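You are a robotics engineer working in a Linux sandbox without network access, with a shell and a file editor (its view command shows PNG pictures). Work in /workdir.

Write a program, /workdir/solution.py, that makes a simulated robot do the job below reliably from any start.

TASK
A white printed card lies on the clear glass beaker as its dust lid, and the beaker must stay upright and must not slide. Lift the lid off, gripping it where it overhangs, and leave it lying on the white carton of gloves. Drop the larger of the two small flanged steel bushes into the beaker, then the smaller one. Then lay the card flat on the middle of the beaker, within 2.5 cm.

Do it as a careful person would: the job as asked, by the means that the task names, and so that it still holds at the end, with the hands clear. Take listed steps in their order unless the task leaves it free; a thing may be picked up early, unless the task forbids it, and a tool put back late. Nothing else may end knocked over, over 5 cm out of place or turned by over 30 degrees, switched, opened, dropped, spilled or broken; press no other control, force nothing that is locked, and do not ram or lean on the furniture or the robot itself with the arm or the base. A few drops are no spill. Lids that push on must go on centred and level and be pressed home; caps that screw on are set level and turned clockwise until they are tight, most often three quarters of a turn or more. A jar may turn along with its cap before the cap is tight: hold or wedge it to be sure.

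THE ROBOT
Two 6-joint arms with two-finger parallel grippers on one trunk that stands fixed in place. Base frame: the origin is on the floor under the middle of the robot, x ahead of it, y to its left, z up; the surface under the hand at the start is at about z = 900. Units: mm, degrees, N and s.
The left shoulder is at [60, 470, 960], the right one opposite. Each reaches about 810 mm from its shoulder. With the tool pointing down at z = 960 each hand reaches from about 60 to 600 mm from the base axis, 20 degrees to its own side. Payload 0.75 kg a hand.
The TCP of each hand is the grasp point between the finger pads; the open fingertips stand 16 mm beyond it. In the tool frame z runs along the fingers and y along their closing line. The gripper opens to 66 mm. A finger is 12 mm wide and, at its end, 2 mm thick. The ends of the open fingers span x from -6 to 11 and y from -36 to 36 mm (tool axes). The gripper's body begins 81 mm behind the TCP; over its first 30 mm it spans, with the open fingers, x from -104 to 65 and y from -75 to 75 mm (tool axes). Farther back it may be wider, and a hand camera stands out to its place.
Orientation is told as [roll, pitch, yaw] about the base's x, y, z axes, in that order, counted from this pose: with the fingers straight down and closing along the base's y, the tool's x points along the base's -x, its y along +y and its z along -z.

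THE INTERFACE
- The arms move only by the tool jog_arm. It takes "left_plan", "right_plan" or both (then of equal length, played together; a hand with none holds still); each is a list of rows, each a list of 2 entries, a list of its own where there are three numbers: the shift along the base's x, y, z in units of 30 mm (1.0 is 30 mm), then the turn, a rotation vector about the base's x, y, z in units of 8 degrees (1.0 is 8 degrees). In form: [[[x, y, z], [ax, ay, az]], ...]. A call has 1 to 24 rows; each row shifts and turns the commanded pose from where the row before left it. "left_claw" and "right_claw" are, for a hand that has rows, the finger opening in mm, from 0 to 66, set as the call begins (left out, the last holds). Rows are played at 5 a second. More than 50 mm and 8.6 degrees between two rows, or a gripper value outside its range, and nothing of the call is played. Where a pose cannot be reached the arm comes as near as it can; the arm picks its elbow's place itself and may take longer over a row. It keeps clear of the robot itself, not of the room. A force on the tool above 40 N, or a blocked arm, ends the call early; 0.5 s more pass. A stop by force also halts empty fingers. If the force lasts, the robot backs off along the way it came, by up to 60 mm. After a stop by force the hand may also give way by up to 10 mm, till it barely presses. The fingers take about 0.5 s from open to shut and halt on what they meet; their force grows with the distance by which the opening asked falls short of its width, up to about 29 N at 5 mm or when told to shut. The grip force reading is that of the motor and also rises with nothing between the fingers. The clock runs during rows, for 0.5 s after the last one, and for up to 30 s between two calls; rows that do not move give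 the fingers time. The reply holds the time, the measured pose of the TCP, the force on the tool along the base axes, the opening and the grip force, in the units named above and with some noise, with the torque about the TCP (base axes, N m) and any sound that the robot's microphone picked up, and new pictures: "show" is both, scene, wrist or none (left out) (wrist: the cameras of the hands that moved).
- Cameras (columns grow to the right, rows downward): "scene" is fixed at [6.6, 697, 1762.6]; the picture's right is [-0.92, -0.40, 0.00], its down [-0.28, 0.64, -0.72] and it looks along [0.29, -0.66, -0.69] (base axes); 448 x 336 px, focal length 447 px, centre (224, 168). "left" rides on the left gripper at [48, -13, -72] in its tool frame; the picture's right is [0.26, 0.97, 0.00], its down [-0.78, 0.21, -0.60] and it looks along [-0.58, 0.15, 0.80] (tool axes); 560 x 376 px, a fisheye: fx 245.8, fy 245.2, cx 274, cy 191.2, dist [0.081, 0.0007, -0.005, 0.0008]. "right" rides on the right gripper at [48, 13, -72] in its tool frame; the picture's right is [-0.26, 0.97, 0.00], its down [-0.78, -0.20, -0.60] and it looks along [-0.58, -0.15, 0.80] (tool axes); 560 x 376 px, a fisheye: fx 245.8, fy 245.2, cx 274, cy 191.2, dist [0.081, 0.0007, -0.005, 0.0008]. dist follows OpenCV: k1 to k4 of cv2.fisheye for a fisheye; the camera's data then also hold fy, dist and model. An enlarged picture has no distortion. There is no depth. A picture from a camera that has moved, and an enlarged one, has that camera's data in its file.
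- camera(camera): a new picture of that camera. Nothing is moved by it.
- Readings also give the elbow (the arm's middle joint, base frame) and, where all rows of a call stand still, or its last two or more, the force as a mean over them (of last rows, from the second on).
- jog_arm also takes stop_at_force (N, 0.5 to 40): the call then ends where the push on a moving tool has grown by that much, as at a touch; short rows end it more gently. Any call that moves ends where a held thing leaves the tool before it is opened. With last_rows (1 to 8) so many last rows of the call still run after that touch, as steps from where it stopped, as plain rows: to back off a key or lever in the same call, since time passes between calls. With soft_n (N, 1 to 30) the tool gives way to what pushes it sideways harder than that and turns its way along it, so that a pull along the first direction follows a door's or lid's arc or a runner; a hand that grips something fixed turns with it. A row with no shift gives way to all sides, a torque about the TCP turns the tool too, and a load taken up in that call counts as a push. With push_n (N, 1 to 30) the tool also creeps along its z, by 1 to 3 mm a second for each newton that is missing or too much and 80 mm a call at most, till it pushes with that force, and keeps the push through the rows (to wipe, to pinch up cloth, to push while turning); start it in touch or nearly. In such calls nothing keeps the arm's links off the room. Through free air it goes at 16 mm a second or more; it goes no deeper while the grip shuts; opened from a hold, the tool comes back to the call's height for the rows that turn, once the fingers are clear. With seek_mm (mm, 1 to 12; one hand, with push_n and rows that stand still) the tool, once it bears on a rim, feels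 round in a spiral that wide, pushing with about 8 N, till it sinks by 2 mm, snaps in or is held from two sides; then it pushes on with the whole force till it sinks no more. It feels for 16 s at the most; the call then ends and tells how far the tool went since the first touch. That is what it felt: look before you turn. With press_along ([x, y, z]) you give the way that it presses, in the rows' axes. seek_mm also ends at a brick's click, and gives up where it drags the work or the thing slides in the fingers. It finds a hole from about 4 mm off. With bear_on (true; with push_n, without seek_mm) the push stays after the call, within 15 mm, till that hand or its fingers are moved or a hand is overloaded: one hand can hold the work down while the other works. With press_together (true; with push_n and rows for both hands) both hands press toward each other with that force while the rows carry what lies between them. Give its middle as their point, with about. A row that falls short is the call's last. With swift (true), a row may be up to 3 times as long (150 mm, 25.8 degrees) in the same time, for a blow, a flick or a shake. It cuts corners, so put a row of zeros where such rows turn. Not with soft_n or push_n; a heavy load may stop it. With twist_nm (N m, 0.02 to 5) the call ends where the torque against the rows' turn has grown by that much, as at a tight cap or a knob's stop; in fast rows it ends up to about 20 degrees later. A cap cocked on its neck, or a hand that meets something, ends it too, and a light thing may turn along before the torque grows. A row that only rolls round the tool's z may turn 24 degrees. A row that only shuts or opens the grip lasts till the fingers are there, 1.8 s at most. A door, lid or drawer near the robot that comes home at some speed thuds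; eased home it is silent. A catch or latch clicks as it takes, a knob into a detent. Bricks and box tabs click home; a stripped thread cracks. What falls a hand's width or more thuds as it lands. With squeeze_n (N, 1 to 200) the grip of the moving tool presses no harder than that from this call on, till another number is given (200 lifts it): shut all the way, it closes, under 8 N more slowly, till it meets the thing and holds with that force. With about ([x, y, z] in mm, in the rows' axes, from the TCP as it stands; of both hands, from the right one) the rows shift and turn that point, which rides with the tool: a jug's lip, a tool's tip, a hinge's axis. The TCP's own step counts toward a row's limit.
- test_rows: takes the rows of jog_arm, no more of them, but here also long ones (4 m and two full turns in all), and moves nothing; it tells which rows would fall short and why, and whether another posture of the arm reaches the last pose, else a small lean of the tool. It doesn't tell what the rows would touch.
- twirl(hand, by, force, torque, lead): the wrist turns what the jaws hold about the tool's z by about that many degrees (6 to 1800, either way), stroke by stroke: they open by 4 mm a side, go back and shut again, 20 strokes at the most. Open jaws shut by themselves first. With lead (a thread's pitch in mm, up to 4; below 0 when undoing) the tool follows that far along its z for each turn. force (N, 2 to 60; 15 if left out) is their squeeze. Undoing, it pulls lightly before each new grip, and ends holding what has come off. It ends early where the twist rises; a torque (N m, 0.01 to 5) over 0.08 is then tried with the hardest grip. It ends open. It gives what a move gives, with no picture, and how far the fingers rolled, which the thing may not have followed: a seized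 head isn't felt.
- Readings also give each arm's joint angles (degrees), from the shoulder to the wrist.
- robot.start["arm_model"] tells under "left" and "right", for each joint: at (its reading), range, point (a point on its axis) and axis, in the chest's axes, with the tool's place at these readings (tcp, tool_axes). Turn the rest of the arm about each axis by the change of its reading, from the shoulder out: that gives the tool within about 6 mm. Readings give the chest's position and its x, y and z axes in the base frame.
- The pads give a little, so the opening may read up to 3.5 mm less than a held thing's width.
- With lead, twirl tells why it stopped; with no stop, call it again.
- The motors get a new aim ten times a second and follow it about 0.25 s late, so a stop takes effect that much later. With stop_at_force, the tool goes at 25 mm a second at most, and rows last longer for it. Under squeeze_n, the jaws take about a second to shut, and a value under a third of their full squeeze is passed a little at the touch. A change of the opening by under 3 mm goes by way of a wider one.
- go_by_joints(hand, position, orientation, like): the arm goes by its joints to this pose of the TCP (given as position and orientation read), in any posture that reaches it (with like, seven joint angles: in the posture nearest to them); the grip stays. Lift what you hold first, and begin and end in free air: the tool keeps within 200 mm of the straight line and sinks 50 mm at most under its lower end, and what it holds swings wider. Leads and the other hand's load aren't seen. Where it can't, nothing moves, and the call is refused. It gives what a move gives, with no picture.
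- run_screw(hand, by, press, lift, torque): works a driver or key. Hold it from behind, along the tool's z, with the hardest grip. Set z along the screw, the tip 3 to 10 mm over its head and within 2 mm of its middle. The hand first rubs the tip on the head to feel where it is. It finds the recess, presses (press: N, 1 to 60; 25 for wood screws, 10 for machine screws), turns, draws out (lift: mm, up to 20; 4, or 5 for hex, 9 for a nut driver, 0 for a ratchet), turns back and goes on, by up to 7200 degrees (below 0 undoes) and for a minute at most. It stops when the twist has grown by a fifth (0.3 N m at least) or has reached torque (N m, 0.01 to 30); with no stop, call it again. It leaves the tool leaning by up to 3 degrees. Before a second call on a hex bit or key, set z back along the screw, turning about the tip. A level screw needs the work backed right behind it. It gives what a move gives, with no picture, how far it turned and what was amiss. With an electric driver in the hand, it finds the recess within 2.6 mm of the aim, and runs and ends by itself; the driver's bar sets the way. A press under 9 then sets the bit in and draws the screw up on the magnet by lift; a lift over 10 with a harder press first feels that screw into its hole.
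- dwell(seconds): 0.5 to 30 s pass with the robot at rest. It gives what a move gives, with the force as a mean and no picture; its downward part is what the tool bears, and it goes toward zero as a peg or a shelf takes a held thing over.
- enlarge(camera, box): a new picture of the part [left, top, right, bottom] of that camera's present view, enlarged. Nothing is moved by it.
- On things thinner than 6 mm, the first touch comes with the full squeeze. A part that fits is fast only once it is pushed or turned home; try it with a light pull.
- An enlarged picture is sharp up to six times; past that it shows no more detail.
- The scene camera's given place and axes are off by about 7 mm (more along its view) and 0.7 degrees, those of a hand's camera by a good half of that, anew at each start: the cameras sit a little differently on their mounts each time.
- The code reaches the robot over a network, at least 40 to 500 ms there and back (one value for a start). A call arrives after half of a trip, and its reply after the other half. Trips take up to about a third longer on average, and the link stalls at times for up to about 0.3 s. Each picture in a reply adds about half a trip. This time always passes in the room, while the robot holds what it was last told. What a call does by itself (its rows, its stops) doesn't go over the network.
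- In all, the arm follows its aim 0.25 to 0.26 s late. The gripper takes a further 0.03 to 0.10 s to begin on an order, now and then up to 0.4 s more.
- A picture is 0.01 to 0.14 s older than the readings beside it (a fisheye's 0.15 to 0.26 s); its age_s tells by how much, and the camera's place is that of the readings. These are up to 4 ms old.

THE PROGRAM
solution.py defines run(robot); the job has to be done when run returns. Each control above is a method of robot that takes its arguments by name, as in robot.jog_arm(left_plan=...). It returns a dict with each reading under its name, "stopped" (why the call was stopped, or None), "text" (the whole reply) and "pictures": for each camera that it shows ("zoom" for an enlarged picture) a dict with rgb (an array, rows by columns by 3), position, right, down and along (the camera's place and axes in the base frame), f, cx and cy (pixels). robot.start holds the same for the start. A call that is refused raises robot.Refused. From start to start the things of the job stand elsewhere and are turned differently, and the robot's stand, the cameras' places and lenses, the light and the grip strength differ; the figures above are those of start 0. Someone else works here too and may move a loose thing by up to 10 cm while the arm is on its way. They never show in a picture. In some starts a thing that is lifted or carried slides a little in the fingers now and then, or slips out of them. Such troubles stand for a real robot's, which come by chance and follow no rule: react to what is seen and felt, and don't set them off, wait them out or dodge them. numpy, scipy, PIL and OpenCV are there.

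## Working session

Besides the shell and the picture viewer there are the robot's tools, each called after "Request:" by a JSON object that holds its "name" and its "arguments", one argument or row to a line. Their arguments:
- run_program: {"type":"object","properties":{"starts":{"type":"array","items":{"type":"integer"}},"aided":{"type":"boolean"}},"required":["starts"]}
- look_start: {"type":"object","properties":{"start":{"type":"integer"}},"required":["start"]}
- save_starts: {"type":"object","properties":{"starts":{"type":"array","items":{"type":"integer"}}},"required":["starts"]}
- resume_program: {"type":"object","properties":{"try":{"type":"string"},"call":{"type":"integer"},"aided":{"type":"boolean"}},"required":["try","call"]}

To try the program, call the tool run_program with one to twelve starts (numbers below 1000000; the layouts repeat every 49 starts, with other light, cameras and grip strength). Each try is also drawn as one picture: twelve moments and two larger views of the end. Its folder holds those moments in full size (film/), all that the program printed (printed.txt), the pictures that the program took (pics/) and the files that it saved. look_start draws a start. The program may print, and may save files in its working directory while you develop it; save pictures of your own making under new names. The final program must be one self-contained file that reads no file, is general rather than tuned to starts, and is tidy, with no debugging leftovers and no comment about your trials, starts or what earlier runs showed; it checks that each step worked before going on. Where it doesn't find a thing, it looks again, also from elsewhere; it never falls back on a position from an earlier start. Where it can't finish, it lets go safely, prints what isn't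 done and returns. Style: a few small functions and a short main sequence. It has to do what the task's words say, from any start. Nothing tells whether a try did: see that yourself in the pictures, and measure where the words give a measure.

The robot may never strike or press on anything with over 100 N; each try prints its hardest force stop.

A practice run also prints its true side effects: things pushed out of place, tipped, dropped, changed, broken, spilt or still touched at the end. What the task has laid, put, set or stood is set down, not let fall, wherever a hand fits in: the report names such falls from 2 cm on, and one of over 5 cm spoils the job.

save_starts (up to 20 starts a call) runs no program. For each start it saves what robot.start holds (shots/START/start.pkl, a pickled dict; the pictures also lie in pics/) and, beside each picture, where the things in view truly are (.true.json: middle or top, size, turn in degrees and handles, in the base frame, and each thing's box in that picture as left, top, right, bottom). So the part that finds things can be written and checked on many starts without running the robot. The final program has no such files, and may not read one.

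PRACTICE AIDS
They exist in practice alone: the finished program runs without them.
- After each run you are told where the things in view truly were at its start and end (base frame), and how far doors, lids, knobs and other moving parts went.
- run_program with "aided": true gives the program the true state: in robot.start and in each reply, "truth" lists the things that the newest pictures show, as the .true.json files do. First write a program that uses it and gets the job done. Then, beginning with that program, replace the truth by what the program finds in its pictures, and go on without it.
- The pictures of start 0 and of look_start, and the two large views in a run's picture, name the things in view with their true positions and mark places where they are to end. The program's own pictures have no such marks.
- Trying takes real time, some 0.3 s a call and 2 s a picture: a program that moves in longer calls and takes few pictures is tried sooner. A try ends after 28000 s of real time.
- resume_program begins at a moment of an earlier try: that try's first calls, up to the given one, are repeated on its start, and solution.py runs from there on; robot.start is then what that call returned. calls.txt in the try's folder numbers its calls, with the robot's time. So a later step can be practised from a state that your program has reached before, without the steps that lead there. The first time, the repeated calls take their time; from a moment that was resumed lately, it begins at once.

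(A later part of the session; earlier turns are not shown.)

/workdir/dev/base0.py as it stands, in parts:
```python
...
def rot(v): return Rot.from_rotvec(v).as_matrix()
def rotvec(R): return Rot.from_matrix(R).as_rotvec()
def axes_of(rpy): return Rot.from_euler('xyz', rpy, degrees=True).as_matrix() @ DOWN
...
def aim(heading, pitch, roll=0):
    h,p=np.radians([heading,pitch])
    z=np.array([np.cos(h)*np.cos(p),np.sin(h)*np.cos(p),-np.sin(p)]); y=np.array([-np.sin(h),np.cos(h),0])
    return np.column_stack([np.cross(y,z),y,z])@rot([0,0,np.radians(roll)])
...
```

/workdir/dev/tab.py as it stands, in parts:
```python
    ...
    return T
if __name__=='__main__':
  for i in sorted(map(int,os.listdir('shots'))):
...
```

```bash
cd /workdir; ls runs/003_start0 runs/003_start0/*/; cut -c1-900 runs/003_start0/printed.txt; head -20 runs/003_start0/calls.txt | cut -c1-200
```

```text
runs/003_start0:
calls.txt
film
film.png
log.pkl
pics
printed.txt
solution.py

runs/003_start0/film/:
00_0s.png
01_6s.png
02_6s.png
03_11s.png
04_12s.png
05_17s.png
06_17s.png
07_23s.png
08_29s.png
09_37s.png
10_37s.png
11_42s.png

runs/003_start0/pics/:
000_left.json
000_left.png
000_right.json
000_right.png
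000_scene.json
000_scene.png
003_right.json
003_right.png
004_zoom.json
004_zoom.png
007_right.json
007_right.png
009_right.json
009_right.png
012_right.json
012_right.png
013_scene.json
013_scene.png
014_zoom.json
014_zoom.png
038_right.json
038_right.png
040_right.json
040_right.png
041_zoom.json
041_zoom.png
right t 1.1 cmd [ 302.4 -185.4 1181.6] err [ 0.   0.  -0.1] rot err [0. 0. 0.] q [4.950e+01 9.500e+00 0.000e+00 5.370e+01 1.000e-01 1.174e+02 4.940e+01] F [2.2, 2.7, 4.3] open 66.0 0.0 None
time: 1.1
left_position: [300.7, 469.3, 1178.6]
left_orientation: [-0.2, 0.4, 0.0]
left_wrist_force: [0.4, 0.3, -0.3]
left_mean force: [-0.42, -0.91, -0.62]
left_ft_torque: [0.11, -0.02, 0.08]
left_opening: 66.0
left_gripper_force: 0.1
left_joint angles: [0.0, -17.8, 0.0, 85.4, 0.2, 112.9, 0.1]
left_elbow: [25.0, 470.0, 1264.1]
right_position: [302.4, -185.4, 1181.5]
right_orientation: [-0.4, 0.4, 0.1]
right_wrist_force: [2.2, 2.7, 4.3]
right_mean force: [2.16, 2.69, 4.17]
right_ft_torque: [-0.22, 0.16, -0.02]
right_opening: 66.0
right_gripper_force: 0.0
right_joint angles: [49.5, 9.5, 0.0, 53.7, 0.1, 117.4, 49.4]
right_elbow: [130.0, -388.1, 1245.9]
right joints allow a turn about the tool's z of: [120.0, -220.0]
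chest position: [-0.1, 0.0, 960.0]
chest axes: [[1.0, 0.0, 0.0], [0.0, 1.0, 0.0], [0.0, 0.0, 1.0]]
right t 3.5 cmd [ 380. -130. 1150.] err [-3.5 -2.   4.9] rot err [0.5 0.4 0. ] q [46.9 10.   0.  61.   0.  88.9  2. ] F [2.2, 5.0, 10.1] open 66.0 0.0 None
taken dict_keys(['stopped', 'text', 'taken', 'truth', 'pictures'])
2.47 times; it has an f, cx and cy of its own {'position': array([ 317.4, -172.6, 1206.8]), 'right': array([-0.5134,  0.8524,  0.0994]), 'down': array([0.5222, 0.2185, 0.8243]), 'along': array([ 0.681 ,  0.475 , -0.5573]), 'f': 607.9, 'cx': 261.4, 'cy': 373.6, 'age_s': 0.22, 'rgb': (560, 560, 3)}
right t 5.8 cmd [ 380. -130. 1100.] err [ 0.3  0.6 -8.1] rot err [-0.5  1.5  0.6] q [46.9 -3.1  0.  95.9 -0.3 48.6  1.6] F [11.4, 11.8, 7.0] open 66.0 0.1 None
right t 9.2 cmd [ 420. -130. 1100.] err [-3.9 -2.5 -0.2] rot err [-0.2 -0.2  0.1] q [33.7  2.1  0.  91.  31.7 52.7 41.7] F [-4.6, -2.3, 0.8] open 66.0 0.0 None
right t 11.3 cmd [ 470. -130. 1080.] err [-3.1 -2.5 -0.9] rot err [-0.1  0.4 -0.7] q [22.  13.8  0.  90.4 69.  59.4 -1.8] F [-11.7, -3.5, -0.6] open 30.0 0.0 None
1.87 times; it has an f, cx and cy of its own {'position': array([   6.6,  697. , 1762.6]), 'right': array([-0.9162, -0.4008,  0.    ]), 'down': array([-0.278 ,  0.6356, -0.7202]), 'along': array([ 0.2886, -0.6599, -0.6937]), 'f': 833.9, 'cx': 250.1, 'cy': 313.6, 'age_s': 0.059, 'rgb': (336, 448, 3)}
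right t 13.6 cmd [ 470. -130. 1082.] err [-2.7 -2.4 -2.9] rot err [ 0.   0.4 -0.6] q [22.  13.9  0.  90.3 69.1 59.5 -1.8] F [-13.3, -3.4, -4.0] open 30.0 0.0 None
right t 14.8 cmd [ 470. -130. 1084.] err [-2.7 -2.3 -4.5] rot err [ 0.1  0.6 -0.7] q [22.  13.9  0.  90.2 69.1 59.6 -1.6] F [-13.9, -5.3, -6.1] open 30.0 0.0 None
right t 15.9 cmd [ 470. -130. 1086.] err [-2.2 -2.1 -4.4] rot err [ 0.1  0.6 -0.7] q [22.  13.9  0.  89.8 68.9 59.8 -1.1] F [-14.6, -5.0, -5.1] open 30.0 0.1 None
right t 17.2 cmd [ 470. -130. 1088.] err [-1.8 -1.9 -4.5] rot err [ 0.2  0.6 -0.6] q [22.  13.9  0.  89.4 68.7 59.9 -0.7] F [-14.2, -4.4, -5.6] open 30.0 0.1 None
right t 18.4 cmd [ 470. -130. 1090.] err [-1.5 -1.7 -4.9] rot err [ 0.1  0.7 -0.6] q [21.9 14.   0.  89.  68.5 60.1 -0.3] F [-11.3, -3.0, -5.7] open 30.0 0.1 None
right t 19.6 cmd [ 470. -130. 1088.] err [-1.4 -1.7 -2.7] rot err [ 0.1  0.7 -0.6] q [21.9 14.   0.  89.  68.5 60.1 -0.3] F [-5.1, -1.4, -0.9] open 30.0 0.1 None
right t 20.7 cmd [ 470. -130. 1086.] err [-1.3 -1.7 -0.5] rot err [ 0.1  0.4 -0.5] q [21.9 14.   0.  89.  68.5 60.1 -0.6] F [0.2, -0.3, 2.5] open 30.0 0.1 None
right t 21.9 cmd [ 470. -130. 1084.] err [-1.3 -1.5  1.6] rot err [ 0.2  0.2 -0.4] q [21.9 14.   0.  89.  68.7 60.1 -1. ] F [3.8, 1.1, 4.3] open 30.0 0.0 None
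right t 23.1 cmd [ 470. -130. 1082.] err [-1.5 -1.5  2.9] rot err [ 0.3  0.1 -0.3] q [21.9 14.   0.  89.2 68.9 60.1 -1.4] F [4.8, 1.5, 5.9] open 30.0 0.1 None
right t 24.2 cmd [ 470. -130. 1080.] err [-1.8 -1.8  2.8] rot err [ 0.3 -0.  -0.4] q [21.9 14.   0.  89.6 69.1 59.9 -1.9] F [5.1, 0.8, 6.3] open 30.0 0.0 None
right t 25.4 cmd [ 472. -130. 1080.] err [-3.2 -1.5  0. ] rot err [ 0.2  0.3 -0.4] q [21.9 14.3  0.  89.6 69.1 59.8 -1.9] F [-7.8, -2.3, 0.2] open 30.0 0.1 None
right t 26.6 cmd [ 474. -130. 1080.] err [-3.5 -2.1 -2.3] rot err [ 0.1  0.5 -0.5] q [21.8 14.6  0.  89.5 69.1 59.9 -1.9] F [-15.8, -4.5, -3.2] open 30.0 0.1 None
right t 27.7 cmd [ 476. -130. 1080.] err [-3.7 -1.5 -2.5] rot err [ 0.1  0.4 -0.5] q [21.8 15.   0.  89.  69.1 59.9 -1.9] F [-14.7, -4.6, -3.3] open 30.0 0.0 None
right t 29.0 cmd [ 478. -130. 1080.] err [-3.8 -1.9 -2.3] rot err [ 0.1  0.4 -0.5] q [21.7 15.2  0.  88.7 69.1 60.  -1.8] F [-16.1, -4.8, -4.0] open 30.0 0.1 None
right t 30.3 cmd [ 476. -130. 1080.] err [-1.5 -1.9 -2.3] rot err [ 0.2  0.4 -0.5] q [21.6 15.3  0.  88.7 69.1 60.  -1.8] F [-4.8, -0.9, 0.3] open 30.0 0.0 None
right t 31.4 cmd [ 474. -130. 1080.] err [ 0.4 -2.  -2.6] rot err [ 0.1  0.4 -0.5] q [21.6 15.3  0.  88.7 69.1 60.  -1.8] F [9.0, 3.5, 3.2] open 30.0 0.1 None
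right t 32.6 cmd [ 472. -130. 1080.] err [ 0.6 -2.6 -7. ] rot err [-0.   0.9 -0.5] q [21.6 15.3  0.  89.4 69.1 60.  -2. ] F [11.5, 4.2, 3.9] open 30.0 0.0 None
right t 33.8 cmd [ 470. -130. 1080.] err [ 1.6 -3.  -9.9] rot err [-0.2  1.2 -0.6] q [21.6 15.3  0.  89.9 69.2 59.9 -2.1] F [15.0, 4.0, 3.2] open 30.0 0.1 None
right t 37.0 cmd [ 420. -130. 1120.] err [  4.6  -1.2 -11.1] rot err [-0.1  2.2  0.4] q [ 32.6   4.5   0.   85.9  31.9  57.3 -46.6] F [16.8, 8.4, 6.4] open 0.0 22.2 None
right t 40.7 cmd [ 470. -130. 1080.] err [-5.4 -2.2 -1.6] rot err [-1.7  4.3 -1.7] q [  22.4   13.8    0.    89.3   66.2   60.  -175.5] F [-16.2, -5.0, -4.1] open 30.0 0.2 None
{'stopped': None, 'text': 'right hand would fall short: row 1 (row 1: the arm is stretched; short by 270.0 mm and 0.0 degrees; no clear posture reaches the last pose from here)', 'right hand would fall short': 'row 1 (row 1: the arm is stretched; short by 270.0 mm and 0.0 degrees; no clear posture reaches the last pose from here)', 'truth': [{'name': 'batch card', 'centre': [490.0, -25.0, 996.0], 'size': [127.0, 76.0, 2.0], 'yaw': 92.0, 'tilt': 0, 'foot_top_z': [995.0, 997.0]}, {'name': 'box of nitrile gloves', 'centre': [404.0, -339.0, 933.0], 'size': [215.0, 122.0, 66.0], 'yaw': 161.0, 'tilt': 0, 'foot_top_z': [900.0, 966.0]}, {'name': 'large flanged bush', 'centre': [284.0, -19.0, 911.0], 'size': [27.0, 26.0, 22.0], 'yaw': -169.0, 'tilt': 0, 'foot_top_z': [900.0, 922.0]}, {'name': 'lab beaker', 'centre': [488.0, -25.0, 947.0], 'size': [75.0, 71.0, 95.0], 'yaw': 3.0, 'tilt': 0, 'foot_t
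1 1.1 s jog_arm
2 3.5 s jog_arm
3 3.7 s camera
4 4.1 s enlarge
5 5.8 s jog_arm
6 6.0 s camera
7 9.2 s jog_arm
8 9.4 s camera
9 11.3 s jog_arm
10 11.6 s camera
11 11.9 s camera
12 12.3 s enlarge
13 13.6 s jog_arm
14 14.8 s jog_arm
15 15.9 s jog_arm
16 17.2 s jog_arm
17 18.4 s jog_arm
18 19.6 s jog_arm
19 20.7 s jog_arm
20 21.9 s jog_arm
```

View /workdir/runs/003_start0/film.png

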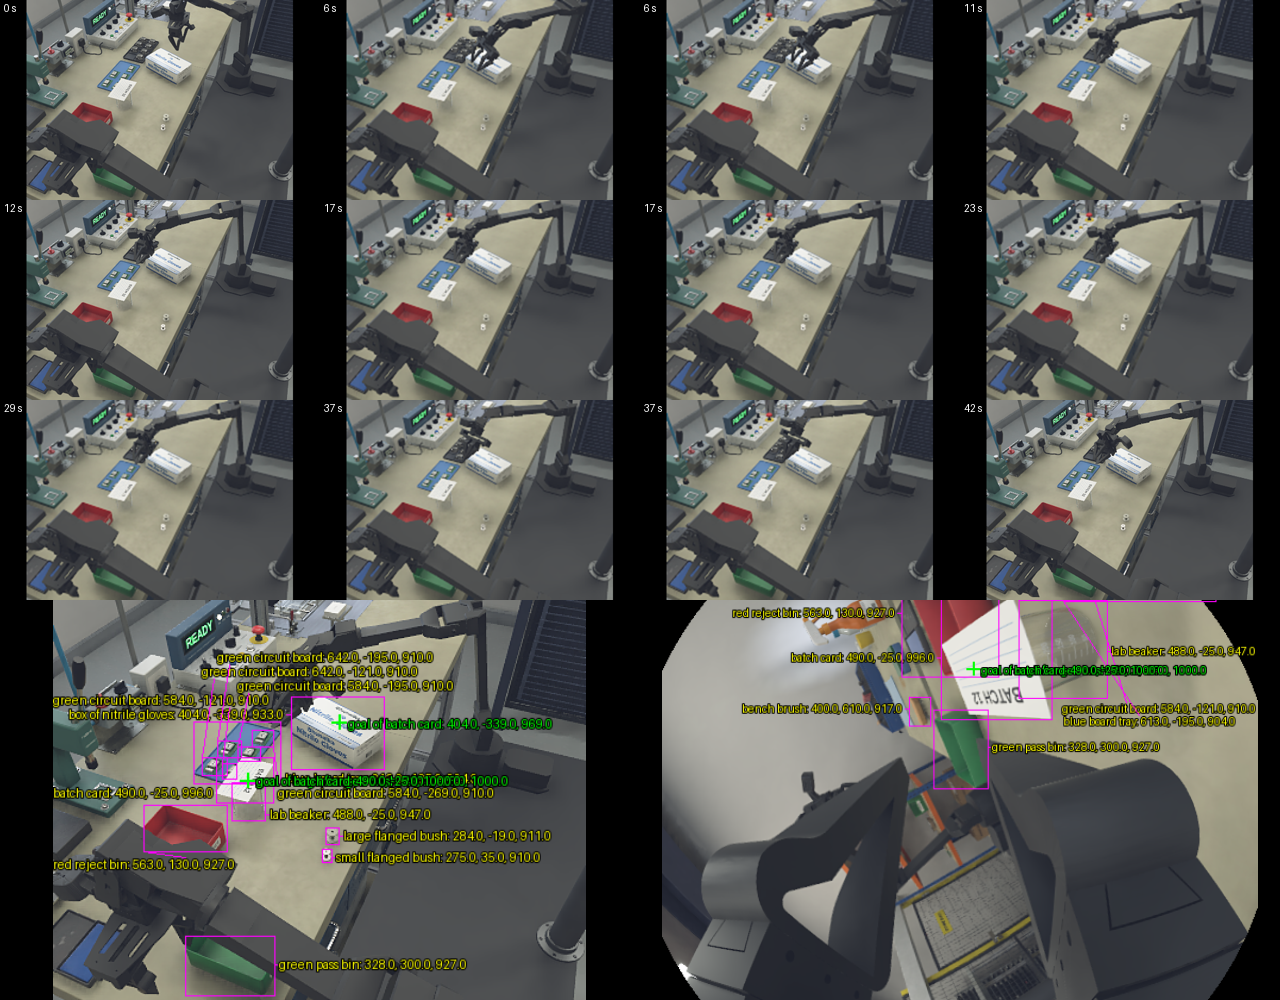

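```bash
cd /workdir; cat > dev/mont.py <<'E'
import cv2,numpy as np,sys
def mont(ims,cols=3,w=560,h=None,labels=None):
    out=[]
    h=h or max(int(i.shape[0]*w/i.shape[1]) for i in ims)
    for k,i in enumerate(ims):
        s=min(w/i.shape[1],h/i.shape[0]); j=cv2.resize(i,None,fx=s,fy=s,interpolation=cv2.INTER_AREA if s<1 else cv2.INTER_CUBIC)
        if j.ndim==2: j=cv2.cvtColor(j,cv2.COLOR_GRAY2BGR)
        t=np.zeros((h,w,3),np.uint8); t[:j.shape[0],:j.shape[1]]=j[:h,:w]
        if labels: cv2.putText(t,str(labels[k]),(4,16),0,.5,(0,0,0),3); cv2.putText(t,str(labels[k]),(4,16),0,.5,(0,255,255),1)
        out.append(t)
    while len(out)%cols: out.append(out[0]*0)
    return np.vstack([np.hstack(out[k:k+cols]) for k in range(0,len(out),cols)])
if __name__=='__main__':
    cols,w=int(sys.argv[1]),int(sys.argv[2]); fs=sys.argv[3:]
    cv2.imwrite('/workdir/dev/m.png',mont([cv2.imread(f) for f in fs],cols,w,labels=[f.split('/')[-1] for f in fs]))
E
cd runs/003_start0/pics; python3 ../../../dev/mont.py 3 560 003_right.png 004_zoom.png 007_right.png 009_right.png 012_right.png 014_zoom.png 038_right.png 040_right.png 041_zoom.png
```

```text
(no output)
```

View /workdir/dev/m.png

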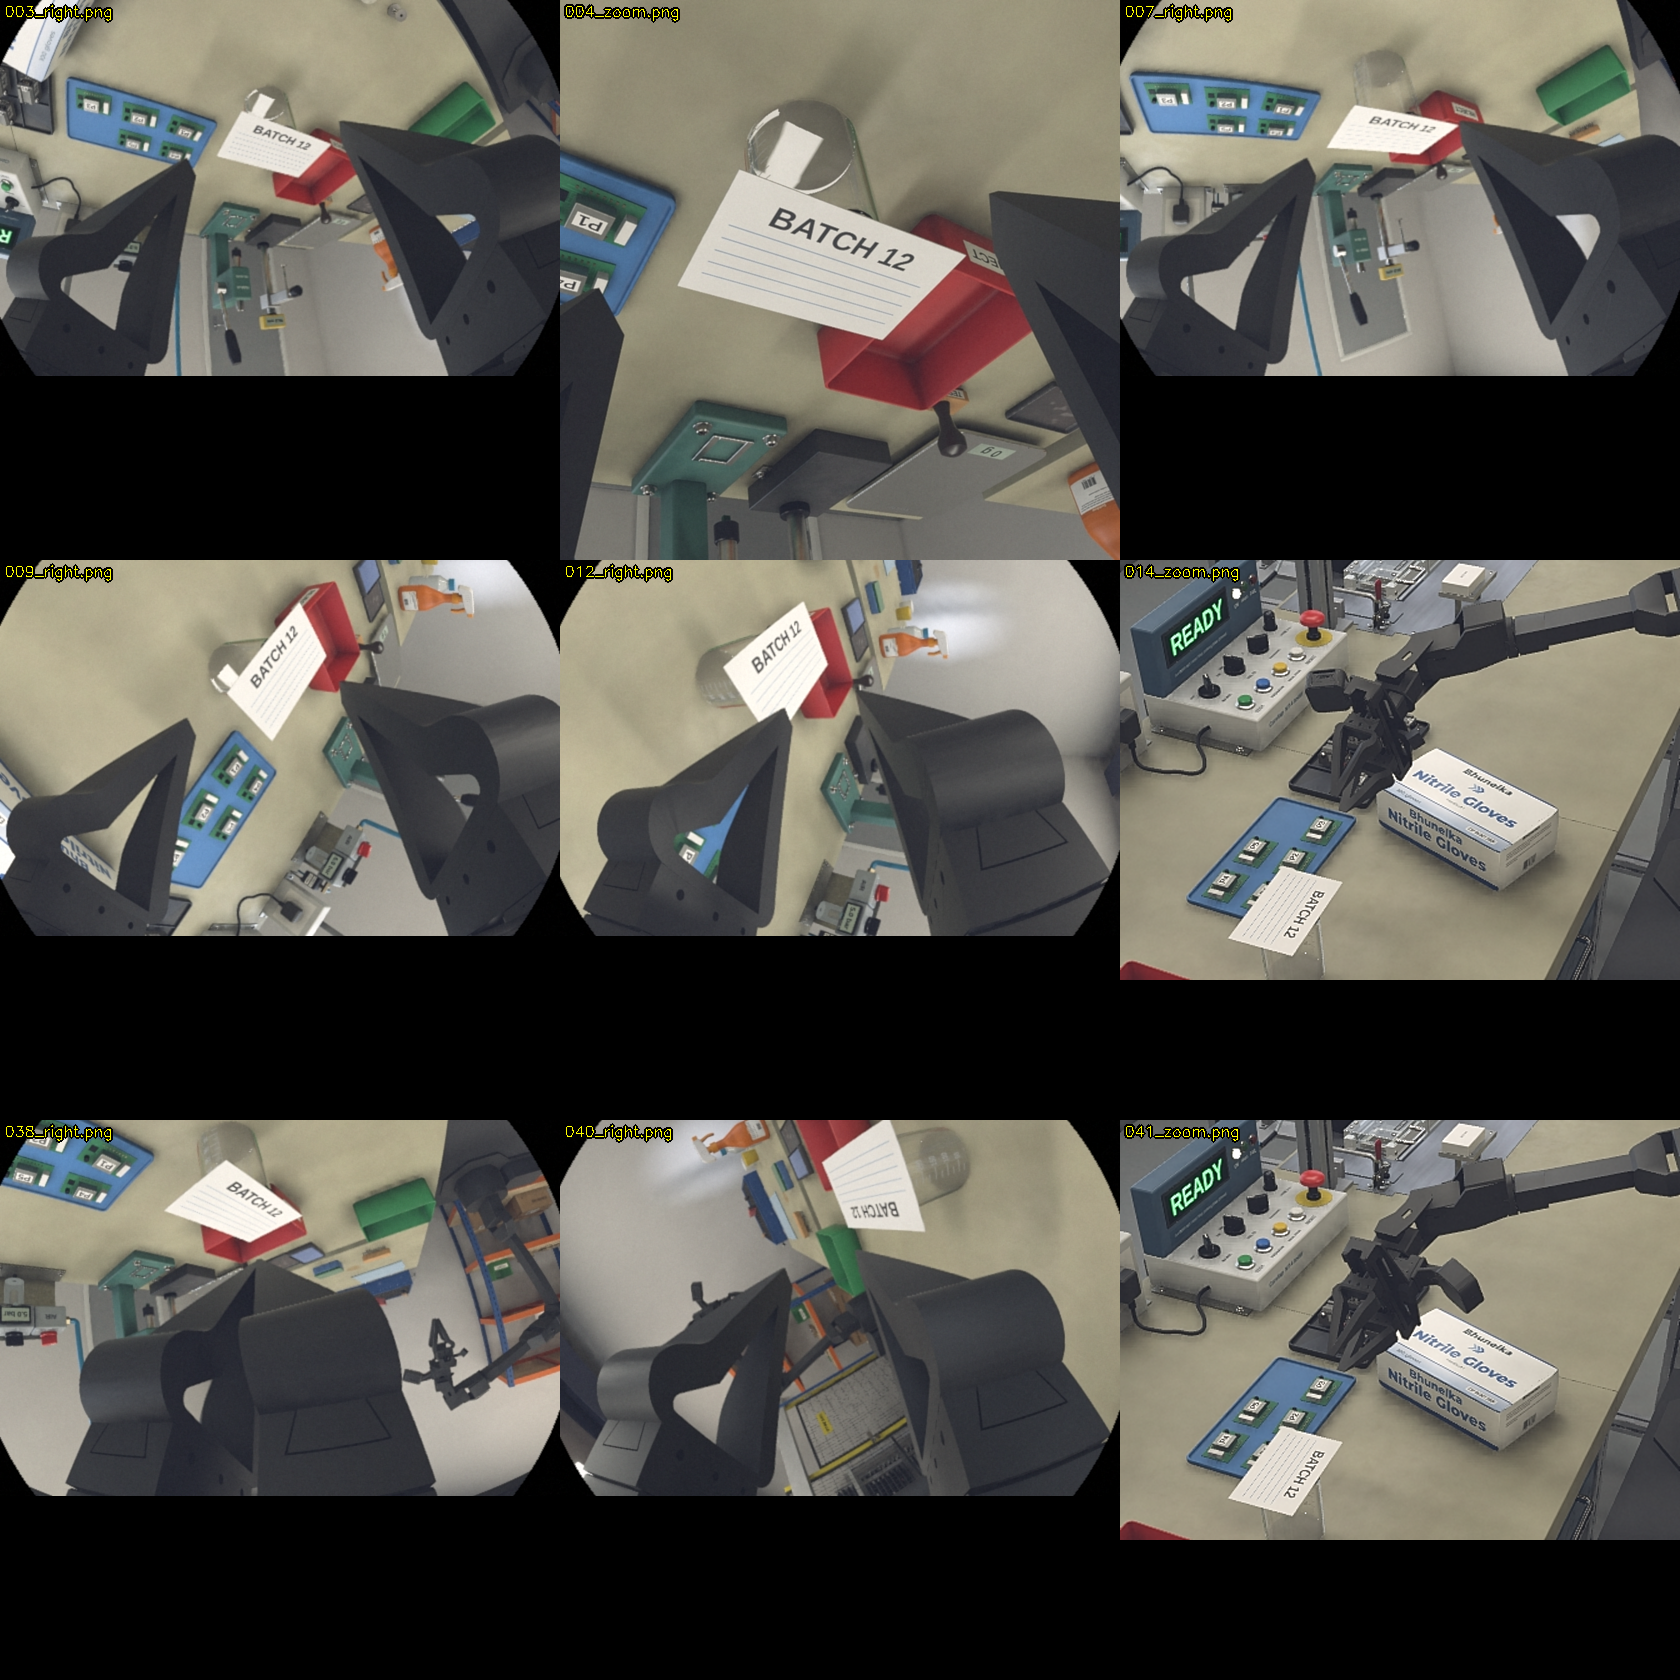

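```bash
cd /workdir; cat > dev/pnp0.py <<'E'
import sys; sys.path.insert(0,'dev')
from base0 import *
from scipy.optimize import least_squares
np.set_printoptions(suppress=True,precision=1)
def rays(p,px):
    px=np.asarray(px,float).reshape(-1,2); x=(px[:,0]-p['cx'])/p['f']; y=(px[:,1]-p['cy'])/p.get('fy',p['f'])
    if 'dist' in p:
        td=np.hypot(x,y)+1e-9; t=td.copy(); k=p['dist']
        for _ in range(20): t=td/(1+k[0]*t**2+k[1]*t**4+k[2]*t**6+k[3]*t**8)
        return np.column_stack([x/td*np.sin(t),y/td*np.sin(t),np.cos(t)])
    d=np.column_stack([x,y,np.ones_like(x)]); return d/np.linalg.norm(d,axis=1)[:,None]
def analyse(tag,r,p,t):
    im=p['rgb'].astype(np.float32); m=(im[...,2]>195).astype(np.uint8)
    m=cv2.morphologyEx(m,cv2.MORPH_CLOSE,np.ones((3,3)))
    cs,_=cv2.findContours(m,cv2.RETR_EXTERNAL,cv2.CHAIN_APPROX_NONE)
    R=np.column_stack([p['right'],p['down'],p['along']]); c0=np.array(t['centre'])+[0,0,1]
    d0=R.T@(c0-p['position']); d0/=np.linalg.norm(d0)
    cs=[c for c in cs if cv2.contourArea(c)>1500]
    c=max(cs,key=lambda c:rays(p,c).mean(0)@d0); D=rays(p,c+0.5)
    Y=rot([0,0,np.radians(t['yaw'])])
    def res(x):
        d=D@(rot(x[3:]/57.3)@R).T; o=p['position']+x[:3]; P=(o+d*((997-o[2])/d[:,2])[:,None]-c0)@Y
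        return np.maximum(abs(P[:,0])-63.3,abs(P[:,1])-37.8)
    x=np.zeros(6)
    for s in (20,3,1,.5): x=least_squares(lambda x:np.r_[res(x),x[:3]*.02,x[3:]*.05],x,loss='cauchy',f_scale=s).x
    return x,np.median(abs(res(x)))
if __name__=='__main__':
  L=pickle.load(open(sys.argv[1]+'/log.pkl','rb'))
  t=[t for t in L[0][1]['truth'] if t['name']=='batch card'][0]
  for tag,r in L[1:]:
    for c,p in r['pictures'].items():
        if tag[0]=='v' or tag=='z1': print(tag,*analyse(tag,r,p,t))
E
python3 dev/pnp0.py runs/003_start0
```

```text
v1 [-9.2 -1.7  6.1  1.8  0.1  1.3] 0.44844404201889176
z1 [-6.4  1.3  5.6  1.4  0.6  1.1] 0.21336747784370402
v2 [-7.8  0.3  4.8  1.4  0.2 -0.2] 0.4193527214522348
v3 [-0.1 -3.7  8.6  1.9 -0.6 -0.5] 0.3158095905601286
v4 [ 2.3 -7.8  9.7  2.2 -1.3 -1.7] 0.255609819151573
v5 [-4.9 -3.8  5.9  2.1 -0.4 -0.3] 0.2772766471682715
v6 [  0.9 -13.6   3.4   2.2  -1.1  -1.5] 0.26292927737375393
```

```bash
cd /workdir; cat > dev/kin0.py <<'E'
class Chain:
    def __init__(s,start,side):
        m=start['arm_model'][side]; use=[k for k,a in enumerate(m['axis']) if any(a)]
        C=np.array(start['chest axes']).T; o=np.array(start['chest position'])
        s.use=use; s.q0=np.array(m['at'])[use]; s.lim=np.array(m['range'])[use]
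        s.pt=np.array(m['point'])[use]@C.T+o; s.ax=np.array(m['axis'])[use]@C.T; s.ax/=np.linalg.norm(s.ax,axis=1)[:,None]
        s.p0=C@m['tcp']+o; s.R0=Rot.from_matrix(C@np.array(m['tool_axes']).T).as_matrix()
    def fk(s,q,full=False):
        R=np.eye(3); t=np.zeros(3); P=[];A=[]
        for a,p,d in zip(s.ax,s.pt,np.radians(q-s.q0)):
            P.append(R@p+t);A.append(R@a)
            Q=rot(a*d); t=t+R@(p-Q@p); R=R@Q
        return (R@s.p0+t,R@s.R0,np.array(P),np.array(A)) if full else (R@s.p0+t,R@s.R0)
    def ik(s,p,R,q):
        q=np.array(q,float)
        for _ in range(60):
            p1,R1,P,A=s.fk(q,True); e=np.r_[p-p1,200*rotvec(R@R1.T)]
            if np.linalg.norm(e)<.01: break
            J=np.vstack([np.cross(A,p1-P).T,200*A.T]); d=np.degrees(np.linalg.solve(J.T@J+25*np.eye(6),J.T@e)); q+=d/max(1,abs(d).max()/15)
        return q
E
cat > dev/t1.py <<'E'
import sys,re; sys.path.insert(0,'dev')
from base0 import *
exec(open('dev/kin0.py').read())
np.set_printoptions(suppress=True,precision=2,linewidth=200)
L=pickle.load(open('runs/003_start0/log.pkl','rb')); st=L[0][1]; ch=Chain(st,'right')
print(ch.R0, axes_of(st['right_orientation']))
Rs=[axes_of(st['right_orientation']),aim(45,70),aim(45,50),aim(70,45,90)]+[aim(85,25,90)]*19+[aim(70,45,0),aim(85,25,-90)]
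k=0
for l in open('runs/003_start0/printed.txt'):
    if l.startswith('right t '):
        a=[np.array([float(x) for x in re.split('[ ,]+',m.strip())]) for m in re.findall(r'\[([^\]]*)\]',l)]
        q=a[3][ch.use]; p,R=ch.fk(q); qc=ch.ik(a[0],Rs[k],q); k+=1
        print(p-a[0]-a[1], q, q-qc)
E
python3 dev/t1.py
```

```text
[[-1.   -0.   -0.01]
 [-0.    1.   -0.01]
 [ 0.01 -0.01 -1.  ]] [[-1.   -0.   -0.01]
 [-0.    1.   -0.01]
 [ 0.01 -0.01 -1.  ]]
[ 0.23 -0.04  0.11] [ 49.5   9.5  53.7   0.1 117.4  49.4] [-0.03  0.04 -0.05  0.01  0.02 -0.03]
[-0.17  0.17  0.36] [46.9 10.  61.   0.  88.9  2. ] [-0.12 -0.61 -0.17  0.68  0.63  0.13]
[-0.39  0.24  0.24] [46.9 -3.1 95.9 -0.3 48.6  1.6] [-0.47  0.81  0.01  1.73  0.49 -1.54]
[-0.1   0.22  0.1 ] [33.7  2.1 91.  31.7 52.7 41.7] [ 0.09 -0.84  1.   -0.13 -0.13 -0.16]
[-0.05 -0.03 -0.19] [22.  13.8 90.4 69.  59.4 -1.8] [-0.04 -0.94  1.53  0.23 -0.65  0.01]
[-0.33  0.22 -0.14] [22.  13.9 90.3 69.1 59.5 -1.8] [-0.04 -0.75  1.69  0.52 -0.68 -0.37]
[-0.42  0.26  0.13] [22.  13.9 90.2 69.1 59.6 -1.6] [-0.04 -0.66  1.85  0.71 -0.71 -0.55]
[-0.64  0.29  0.12] [22.  13.9 89.8 68.9 59.8 -1.1] [-0.04 -0.58  1.72  0.69 -0.64 -0.43]
[-0.43  0.28  0.29] [22.  13.9 89.4 68.7 59.9 -0.7] [-0.04 -0.5   1.59  0.68 -0.67 -0.4 ]
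[ 0.32 -0.33 -0.1 ] [21.9 14.  89.  68.5 60.1 -0.3] [-0.14 -0.32  1.47  0.66 -0.6  -0.38]
[ 0.22 -0.33 -0.3 ] [21.9 14.  89.  68.5 60.1 -0.3] [-0.14 -0.4   1.19  0.48 -0.47 -0.  ]
[ 0.12 -0.33 -0.5 ] [21.9 14.  89.  68.5 60.1 -0.6] [-0.14 -0.48  0.92  0.29 -0.34  0.07]
[ 0.15 -0.28 -0.05] [21.9 14.  89.  68.7 60.1 -1. ] [-0.14 -0.56  0.65  0.31 -0.21  0.05]
[-0.1  -0.23 -0.11] [21.9 14.  89.2 68.9 60.1 -1.4] [-0.14 -0.65  0.59  0.32 -0.08  0.03]
[-0.06 -0.15 -0.1 ] [21.9 14.  89.6 69.1 59.9 -1.9] [-0.14 -0.74  0.73  0.33 -0.15 -0.09]
[ 0.28 -0.25  0.04] [21.9 14.3 89.6 69.1 59.8 -1.9] [-0.04 -0.79  1.23  0.42 -0.4  -0.23]
[-0.35  0.01  0.36] [21.8 14.6 89.5 69.1 59.9 -1.9] [-0.04 -0.83  1.64  0.51 -0.45 -0.36]
[-0.11  0.22  0.27] [21.8 15.  89.  69.1 59.9 -1.9] [ 0.06 -0.78  1.65  0.6  -0.6  -0.49]
[-0.62  0.39  0.26] [21.7 15.2 88.7 69.1 60.  -1.8] [ 0.06 -0.93  1.87  0.69 -0.65 -0.53]
[-0.14 -0.25 -0.63] [21.6 15.3 88.7 69.1 60.  -1.8] [-0.14 -0.48  1.35  0.6  -0.5  -0.39]
[-0.04 -0.15 -0.33] [21.6 15.3 88.7 69.1 60.  -1.8] [-0.24 -0.13  0.84  0.51 -0.35 -0.26]
[-0.05 -0.27 -0.47] [21.6 15.3 89.4 69.1 60.  -2. ] [-0.34  0.21  1.03  0.42 -0.2  -0.33]
[ 0.01 -0.3  -0.55] [21.6 15.3 89.9 69.2 59.9 -2.1] [-0.44  0.56  1.03  0.43 -0.15 -0.29]
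[ 0.04 -0.03  0.06] [ 32.6   4.5  85.9  31.9  57.3 -46.6] [-1.01  1.62 -0.34  1.56  1.21 -0.93]
[-0.13  0.19  0.1 ] [  22.4   13.8   89.3   66.2   60.  -175.5] [ 0.35 -0.93  0.42 -2.57  0.05  6.3 ]
```

```bash
cd /workdir; cat > dev/base1.py <<'E'
import numpy as np, cv2, pickle
from scipy.spatial.transform import Rotation as Rot
np.set_printoptions(suppress=True,precision=2,linewidth=200)
DOWN = np.diag([-1.0, 1.0, -1.0])
def rot(v): return Rot.from_rotvec(v,degrees=True).as_matrix()
def rotvec(R): return Rot.from_matrix(R).as_rotvec(degrees=True)
def axes_of(rpy): return Rot.from_euler('xyz', rpy, degrees=True).as_matrix() @ DOWN
def rpy_of(R): return Rot.from_matrix(R @ DOWN).as_euler('xyz', degrees=True)
def aim(heading, pitch, roll=0): return Rot.from_euler('ZYZ',[heading,90+pitch,roll],degrees=True).as_matrix()
def wrap(a): return (a+180)%360-180
class Chain:
    def __init__(s,start,side):
        m=start['arm_model'][side]; P=np.array(m['point'])+[0,0,960.]; s.use=[0,1,3,4,5,6]
        s.S=P[1]; s.L1=np.linalg.norm(P[3]-P[1]); s.L2=np.linalg.norm(P[5]-P[3]); s.L3=np.linalg.norm(np.subtract(m['tcp'],m['point'][5]))
        s.sg=np.sign(m['axis'][0][2]); s.lim=np.array(m['range'])[s.use]
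        e=rot([0,0,-s.sg*m['at'][0]])@(P[3]-P[1]); s.off=np.degrees(np.arctan2(e[0],e[2]))-m['at'][1]
    def fk(s,q,full=False):
        W=rot([0,0,s.sg*q[0]]); e=s.S+s.L1*(W@rot([0,q[1]+s.off,0]))[:,2]; F=W@rot([0,q[1]+q[2],0]); w=e+s.L2*F[:,2]
        R=F@Rot.from_euler('ZYZ',[s.sg*q[3],q[4],s.sg*q[5]],degrees=True).as_matrix()
        return (w+s.L3*R[:,2],R,e,w,W,F) if full else (w+s.L3*R[:,2],R)
    def iks(s,p,R):
        w=p-s.L3*R[:,2]-s.S; r=np.hypot(w[0],w[1]); c=(w@w-s.L1**2-s.L2**2)/(2*s.L1*s.L2)
        if abs(c)>=1: return []
        b=np.arccos(c); a=np.degrees(np.arctan2(r,w[2])-np.arctan2(s.L2*np.sin(b),s.L1+s.L2*c)); b=np.degrees(b); az=np.degrees(np.arctan2(w[1],w[0]))
        u,v,t=Rot.from_matrix((rot([0,0,az])@rot([0,a+b,0])).T@R).as_euler('ZYZ',degrees=True)
        out=[np.array([s.sg*az,a-s.off,b+s.off,wrap(s.sg*u+k),v*f,wrap(s.sg*t+k)]) for k,f in((0,1),(180,-1))]
        return [q for q in out if (q>s.lim[:,0]+6).all() and (q<s.lim[:,1]-6).all()]
    def ik(s,p,R,q0):
        qs=s.iks(p,R); return min(qs,key=lambda q:abs(q-q0).sum()) if qs else None
def project(p,X):
    R=np.column_stack([p['right'],p['down'],p['along']]); c=(np.atleast_2d(X)-p['position'])@R
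    if 'dist' in p:
        r=np.hypot(c[:,0],c[:,1])+1e-9; t=np.arctan2(r,c[:,2]); k=p['dist']; g=t*(1+k[0]*t**2+k[1]*t**4+k[2]*t**6+k[3]*t**8)/r
    else: g=1/c[:,2]
    return np.column_stack([c[:,0]*g*p['f']+p['cx'],c[:,1]*g*p.get('fy',p['f'])+p['cy']])
LOG=[]
def keep(tag,r,**kw):
    LOG.append((tag,r,kw)); return r
def dump(): pickle.dump(LOG,open('log.pkl','wb'))
def thing(r,n): return ([t for t in r['truth'] if t['name']==n]+[None])[0]
class Arm(Chain):
    def __init__(s,robot,side):
        Chain.__init__(s,robot.start,side)
        s.robot,s.side=robot,side; s.take(robot.start); s.cp,s.cR=s.p.copy(),s.R.copy()
        c=s.cam=robot.start['pictures'][side]; s.mp=s.R.T@(c['position']-s.p); s.mR=s.R.T@np.column_stack([c['right'],c['down'],c['along']])
    def camnow(s):
        R=s.R@s.mR; return dict(s.cam,position=s.p+s.R@s.mp,right=R[:,0],down=R[:,1],along=R[:,2])
    def zoom(s,X,pad=20):
        u=project(s.camnow(),X); b=np.r_[np.maximum(u.min(0)-pad,0),np.minimum(u.max(0)+pad,[560,376])]
        return s.robot.enlarge(camera=s.side,box=[int(v) for v in b])
    def take(s,r):
        s.r=r; s.p=np.array(r[s.side+'_position']); s.R=axes_of(r[s.side+'_orientation']); s.q=np.array(r[s.side+'_joint angles'])[s.use]
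    def swing(s,q):
        s.cp,s.cR=s.fk(q); s.take(s.robot.go_by_joints(hand=s.side,position=s.cp.tolist(),orientation=rpy_of(s.cR).tolist(),like=np.insert(q,2,0).tolist()))
        return s.r
    def go(s,p=None,R=None,claw=None,step=40,turn=8,rest=1,quiet=False,**kw):
        p=s.cp if p is None else np.array(p,float); R=s.cR if R is None else R
        d=p-s.cp; w=rotvec(R@s.cR.T); n=int(max(1,np.ceil(np.linalg.norm(d)/step),np.ceil(np.linalg.norm(w)/turn)))
        rows=[[(d/n/30).tolist(),(w/n/8).tolist()]]*n+[[[0,0,0],[0,0,0]]]*rest
        for k in range(0,len(rows),24):
            a={s.side+'_plan':rows[k:k+24]}
            if claw is not None: a[s.side+'_claw']=claw
            s.take(s.robot.jog_arm(**a,**kw))
        s.cp,s.cR=p,R
        if not quiet: print(s.side,'t',s.r['time'],'cmd',p.round(1),'err',(s.p-p).round(1),'rot err',rotvec(s.R@R.T).round(1),'q',s.q,'F',s.r[s.side+'_wrist_force'],'open',s.r[s.side+'_opening'],s.r[s.side+'_gripper_force'],s.r['stopped'])
        return s.r
def corners(t):
    Y=rot([0,0,t['yaw']]); return np.array([t['centre']+Y@(np.array([a,b,1])*t['size']/2) for a,b in[(1,1),(-1,1),(-1,-1),(1,-1)]])
def run(robot):
    try: main(robot)
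    finally: dump()
E
cat dev/base1.py > solution.py; cat >> solution.py <<'E'
def main(robot):
    keep('start',robot.start); card=thing(robot.start,'batch card'); C=np.array(card['centre']); rng=np.random.default_rng(1)
    arms=[Arm(robot,'right'),Arm(robot,'left')]
    home=np.array([0,-18,85,0,100,0.])
    for a in arms: print(a.swing(home)['time'],a.q-home)
    for a in arms:
        n=0
        az=np.degrees(np.arctan2(*(C-a.S)[1::-1]))
        while n<16:
            R=aim(az+rng.uniform(-70,70),rng.uniform(20,80),rng.choice([0,90,-90,45,-45,160]))
            d=R@np.array([-.5,-a.sg*.12,1]); d/=np.linalg.norm(d)
            p=C-d*rng.uniform(120,260)
            if p[2]<1090: continue
            q=a.ik(p,R,a.q*.5)
            if q is None or abs(q[4])<20 or q[2]<25: continue
            try: r=a.swing(q)
            except robot.Refused as e: print('refused',e); continue
            n+=1; print(a.side,'t',r['time'],'q',q,'err',a.q-q,r['stopped'])
            if n==1: print(r['text'])
            es=[]
            for sg in (-1,1):
                a.go(*a.fk(q+sg*np.array([4,-4,4,5,5,5])),quiet=True); es.append(a.q-(q+sg*np.array([4,-4,4,5,5,5])))
                a.go(*a.fk(q),quiet=True); es.append(a.q-q)
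            print('    g',(es[1]+es[3])/2,'b',(es[3]-es[1])/2*[1,-1,1,1,1,1])
            keep('cal',a.zoom(corners(card),25),side=a.side,q=a.q,p=a.p,R=a.R,qc=q,es=es)
        a.swing(home)
E
```

```text
(no output)
```

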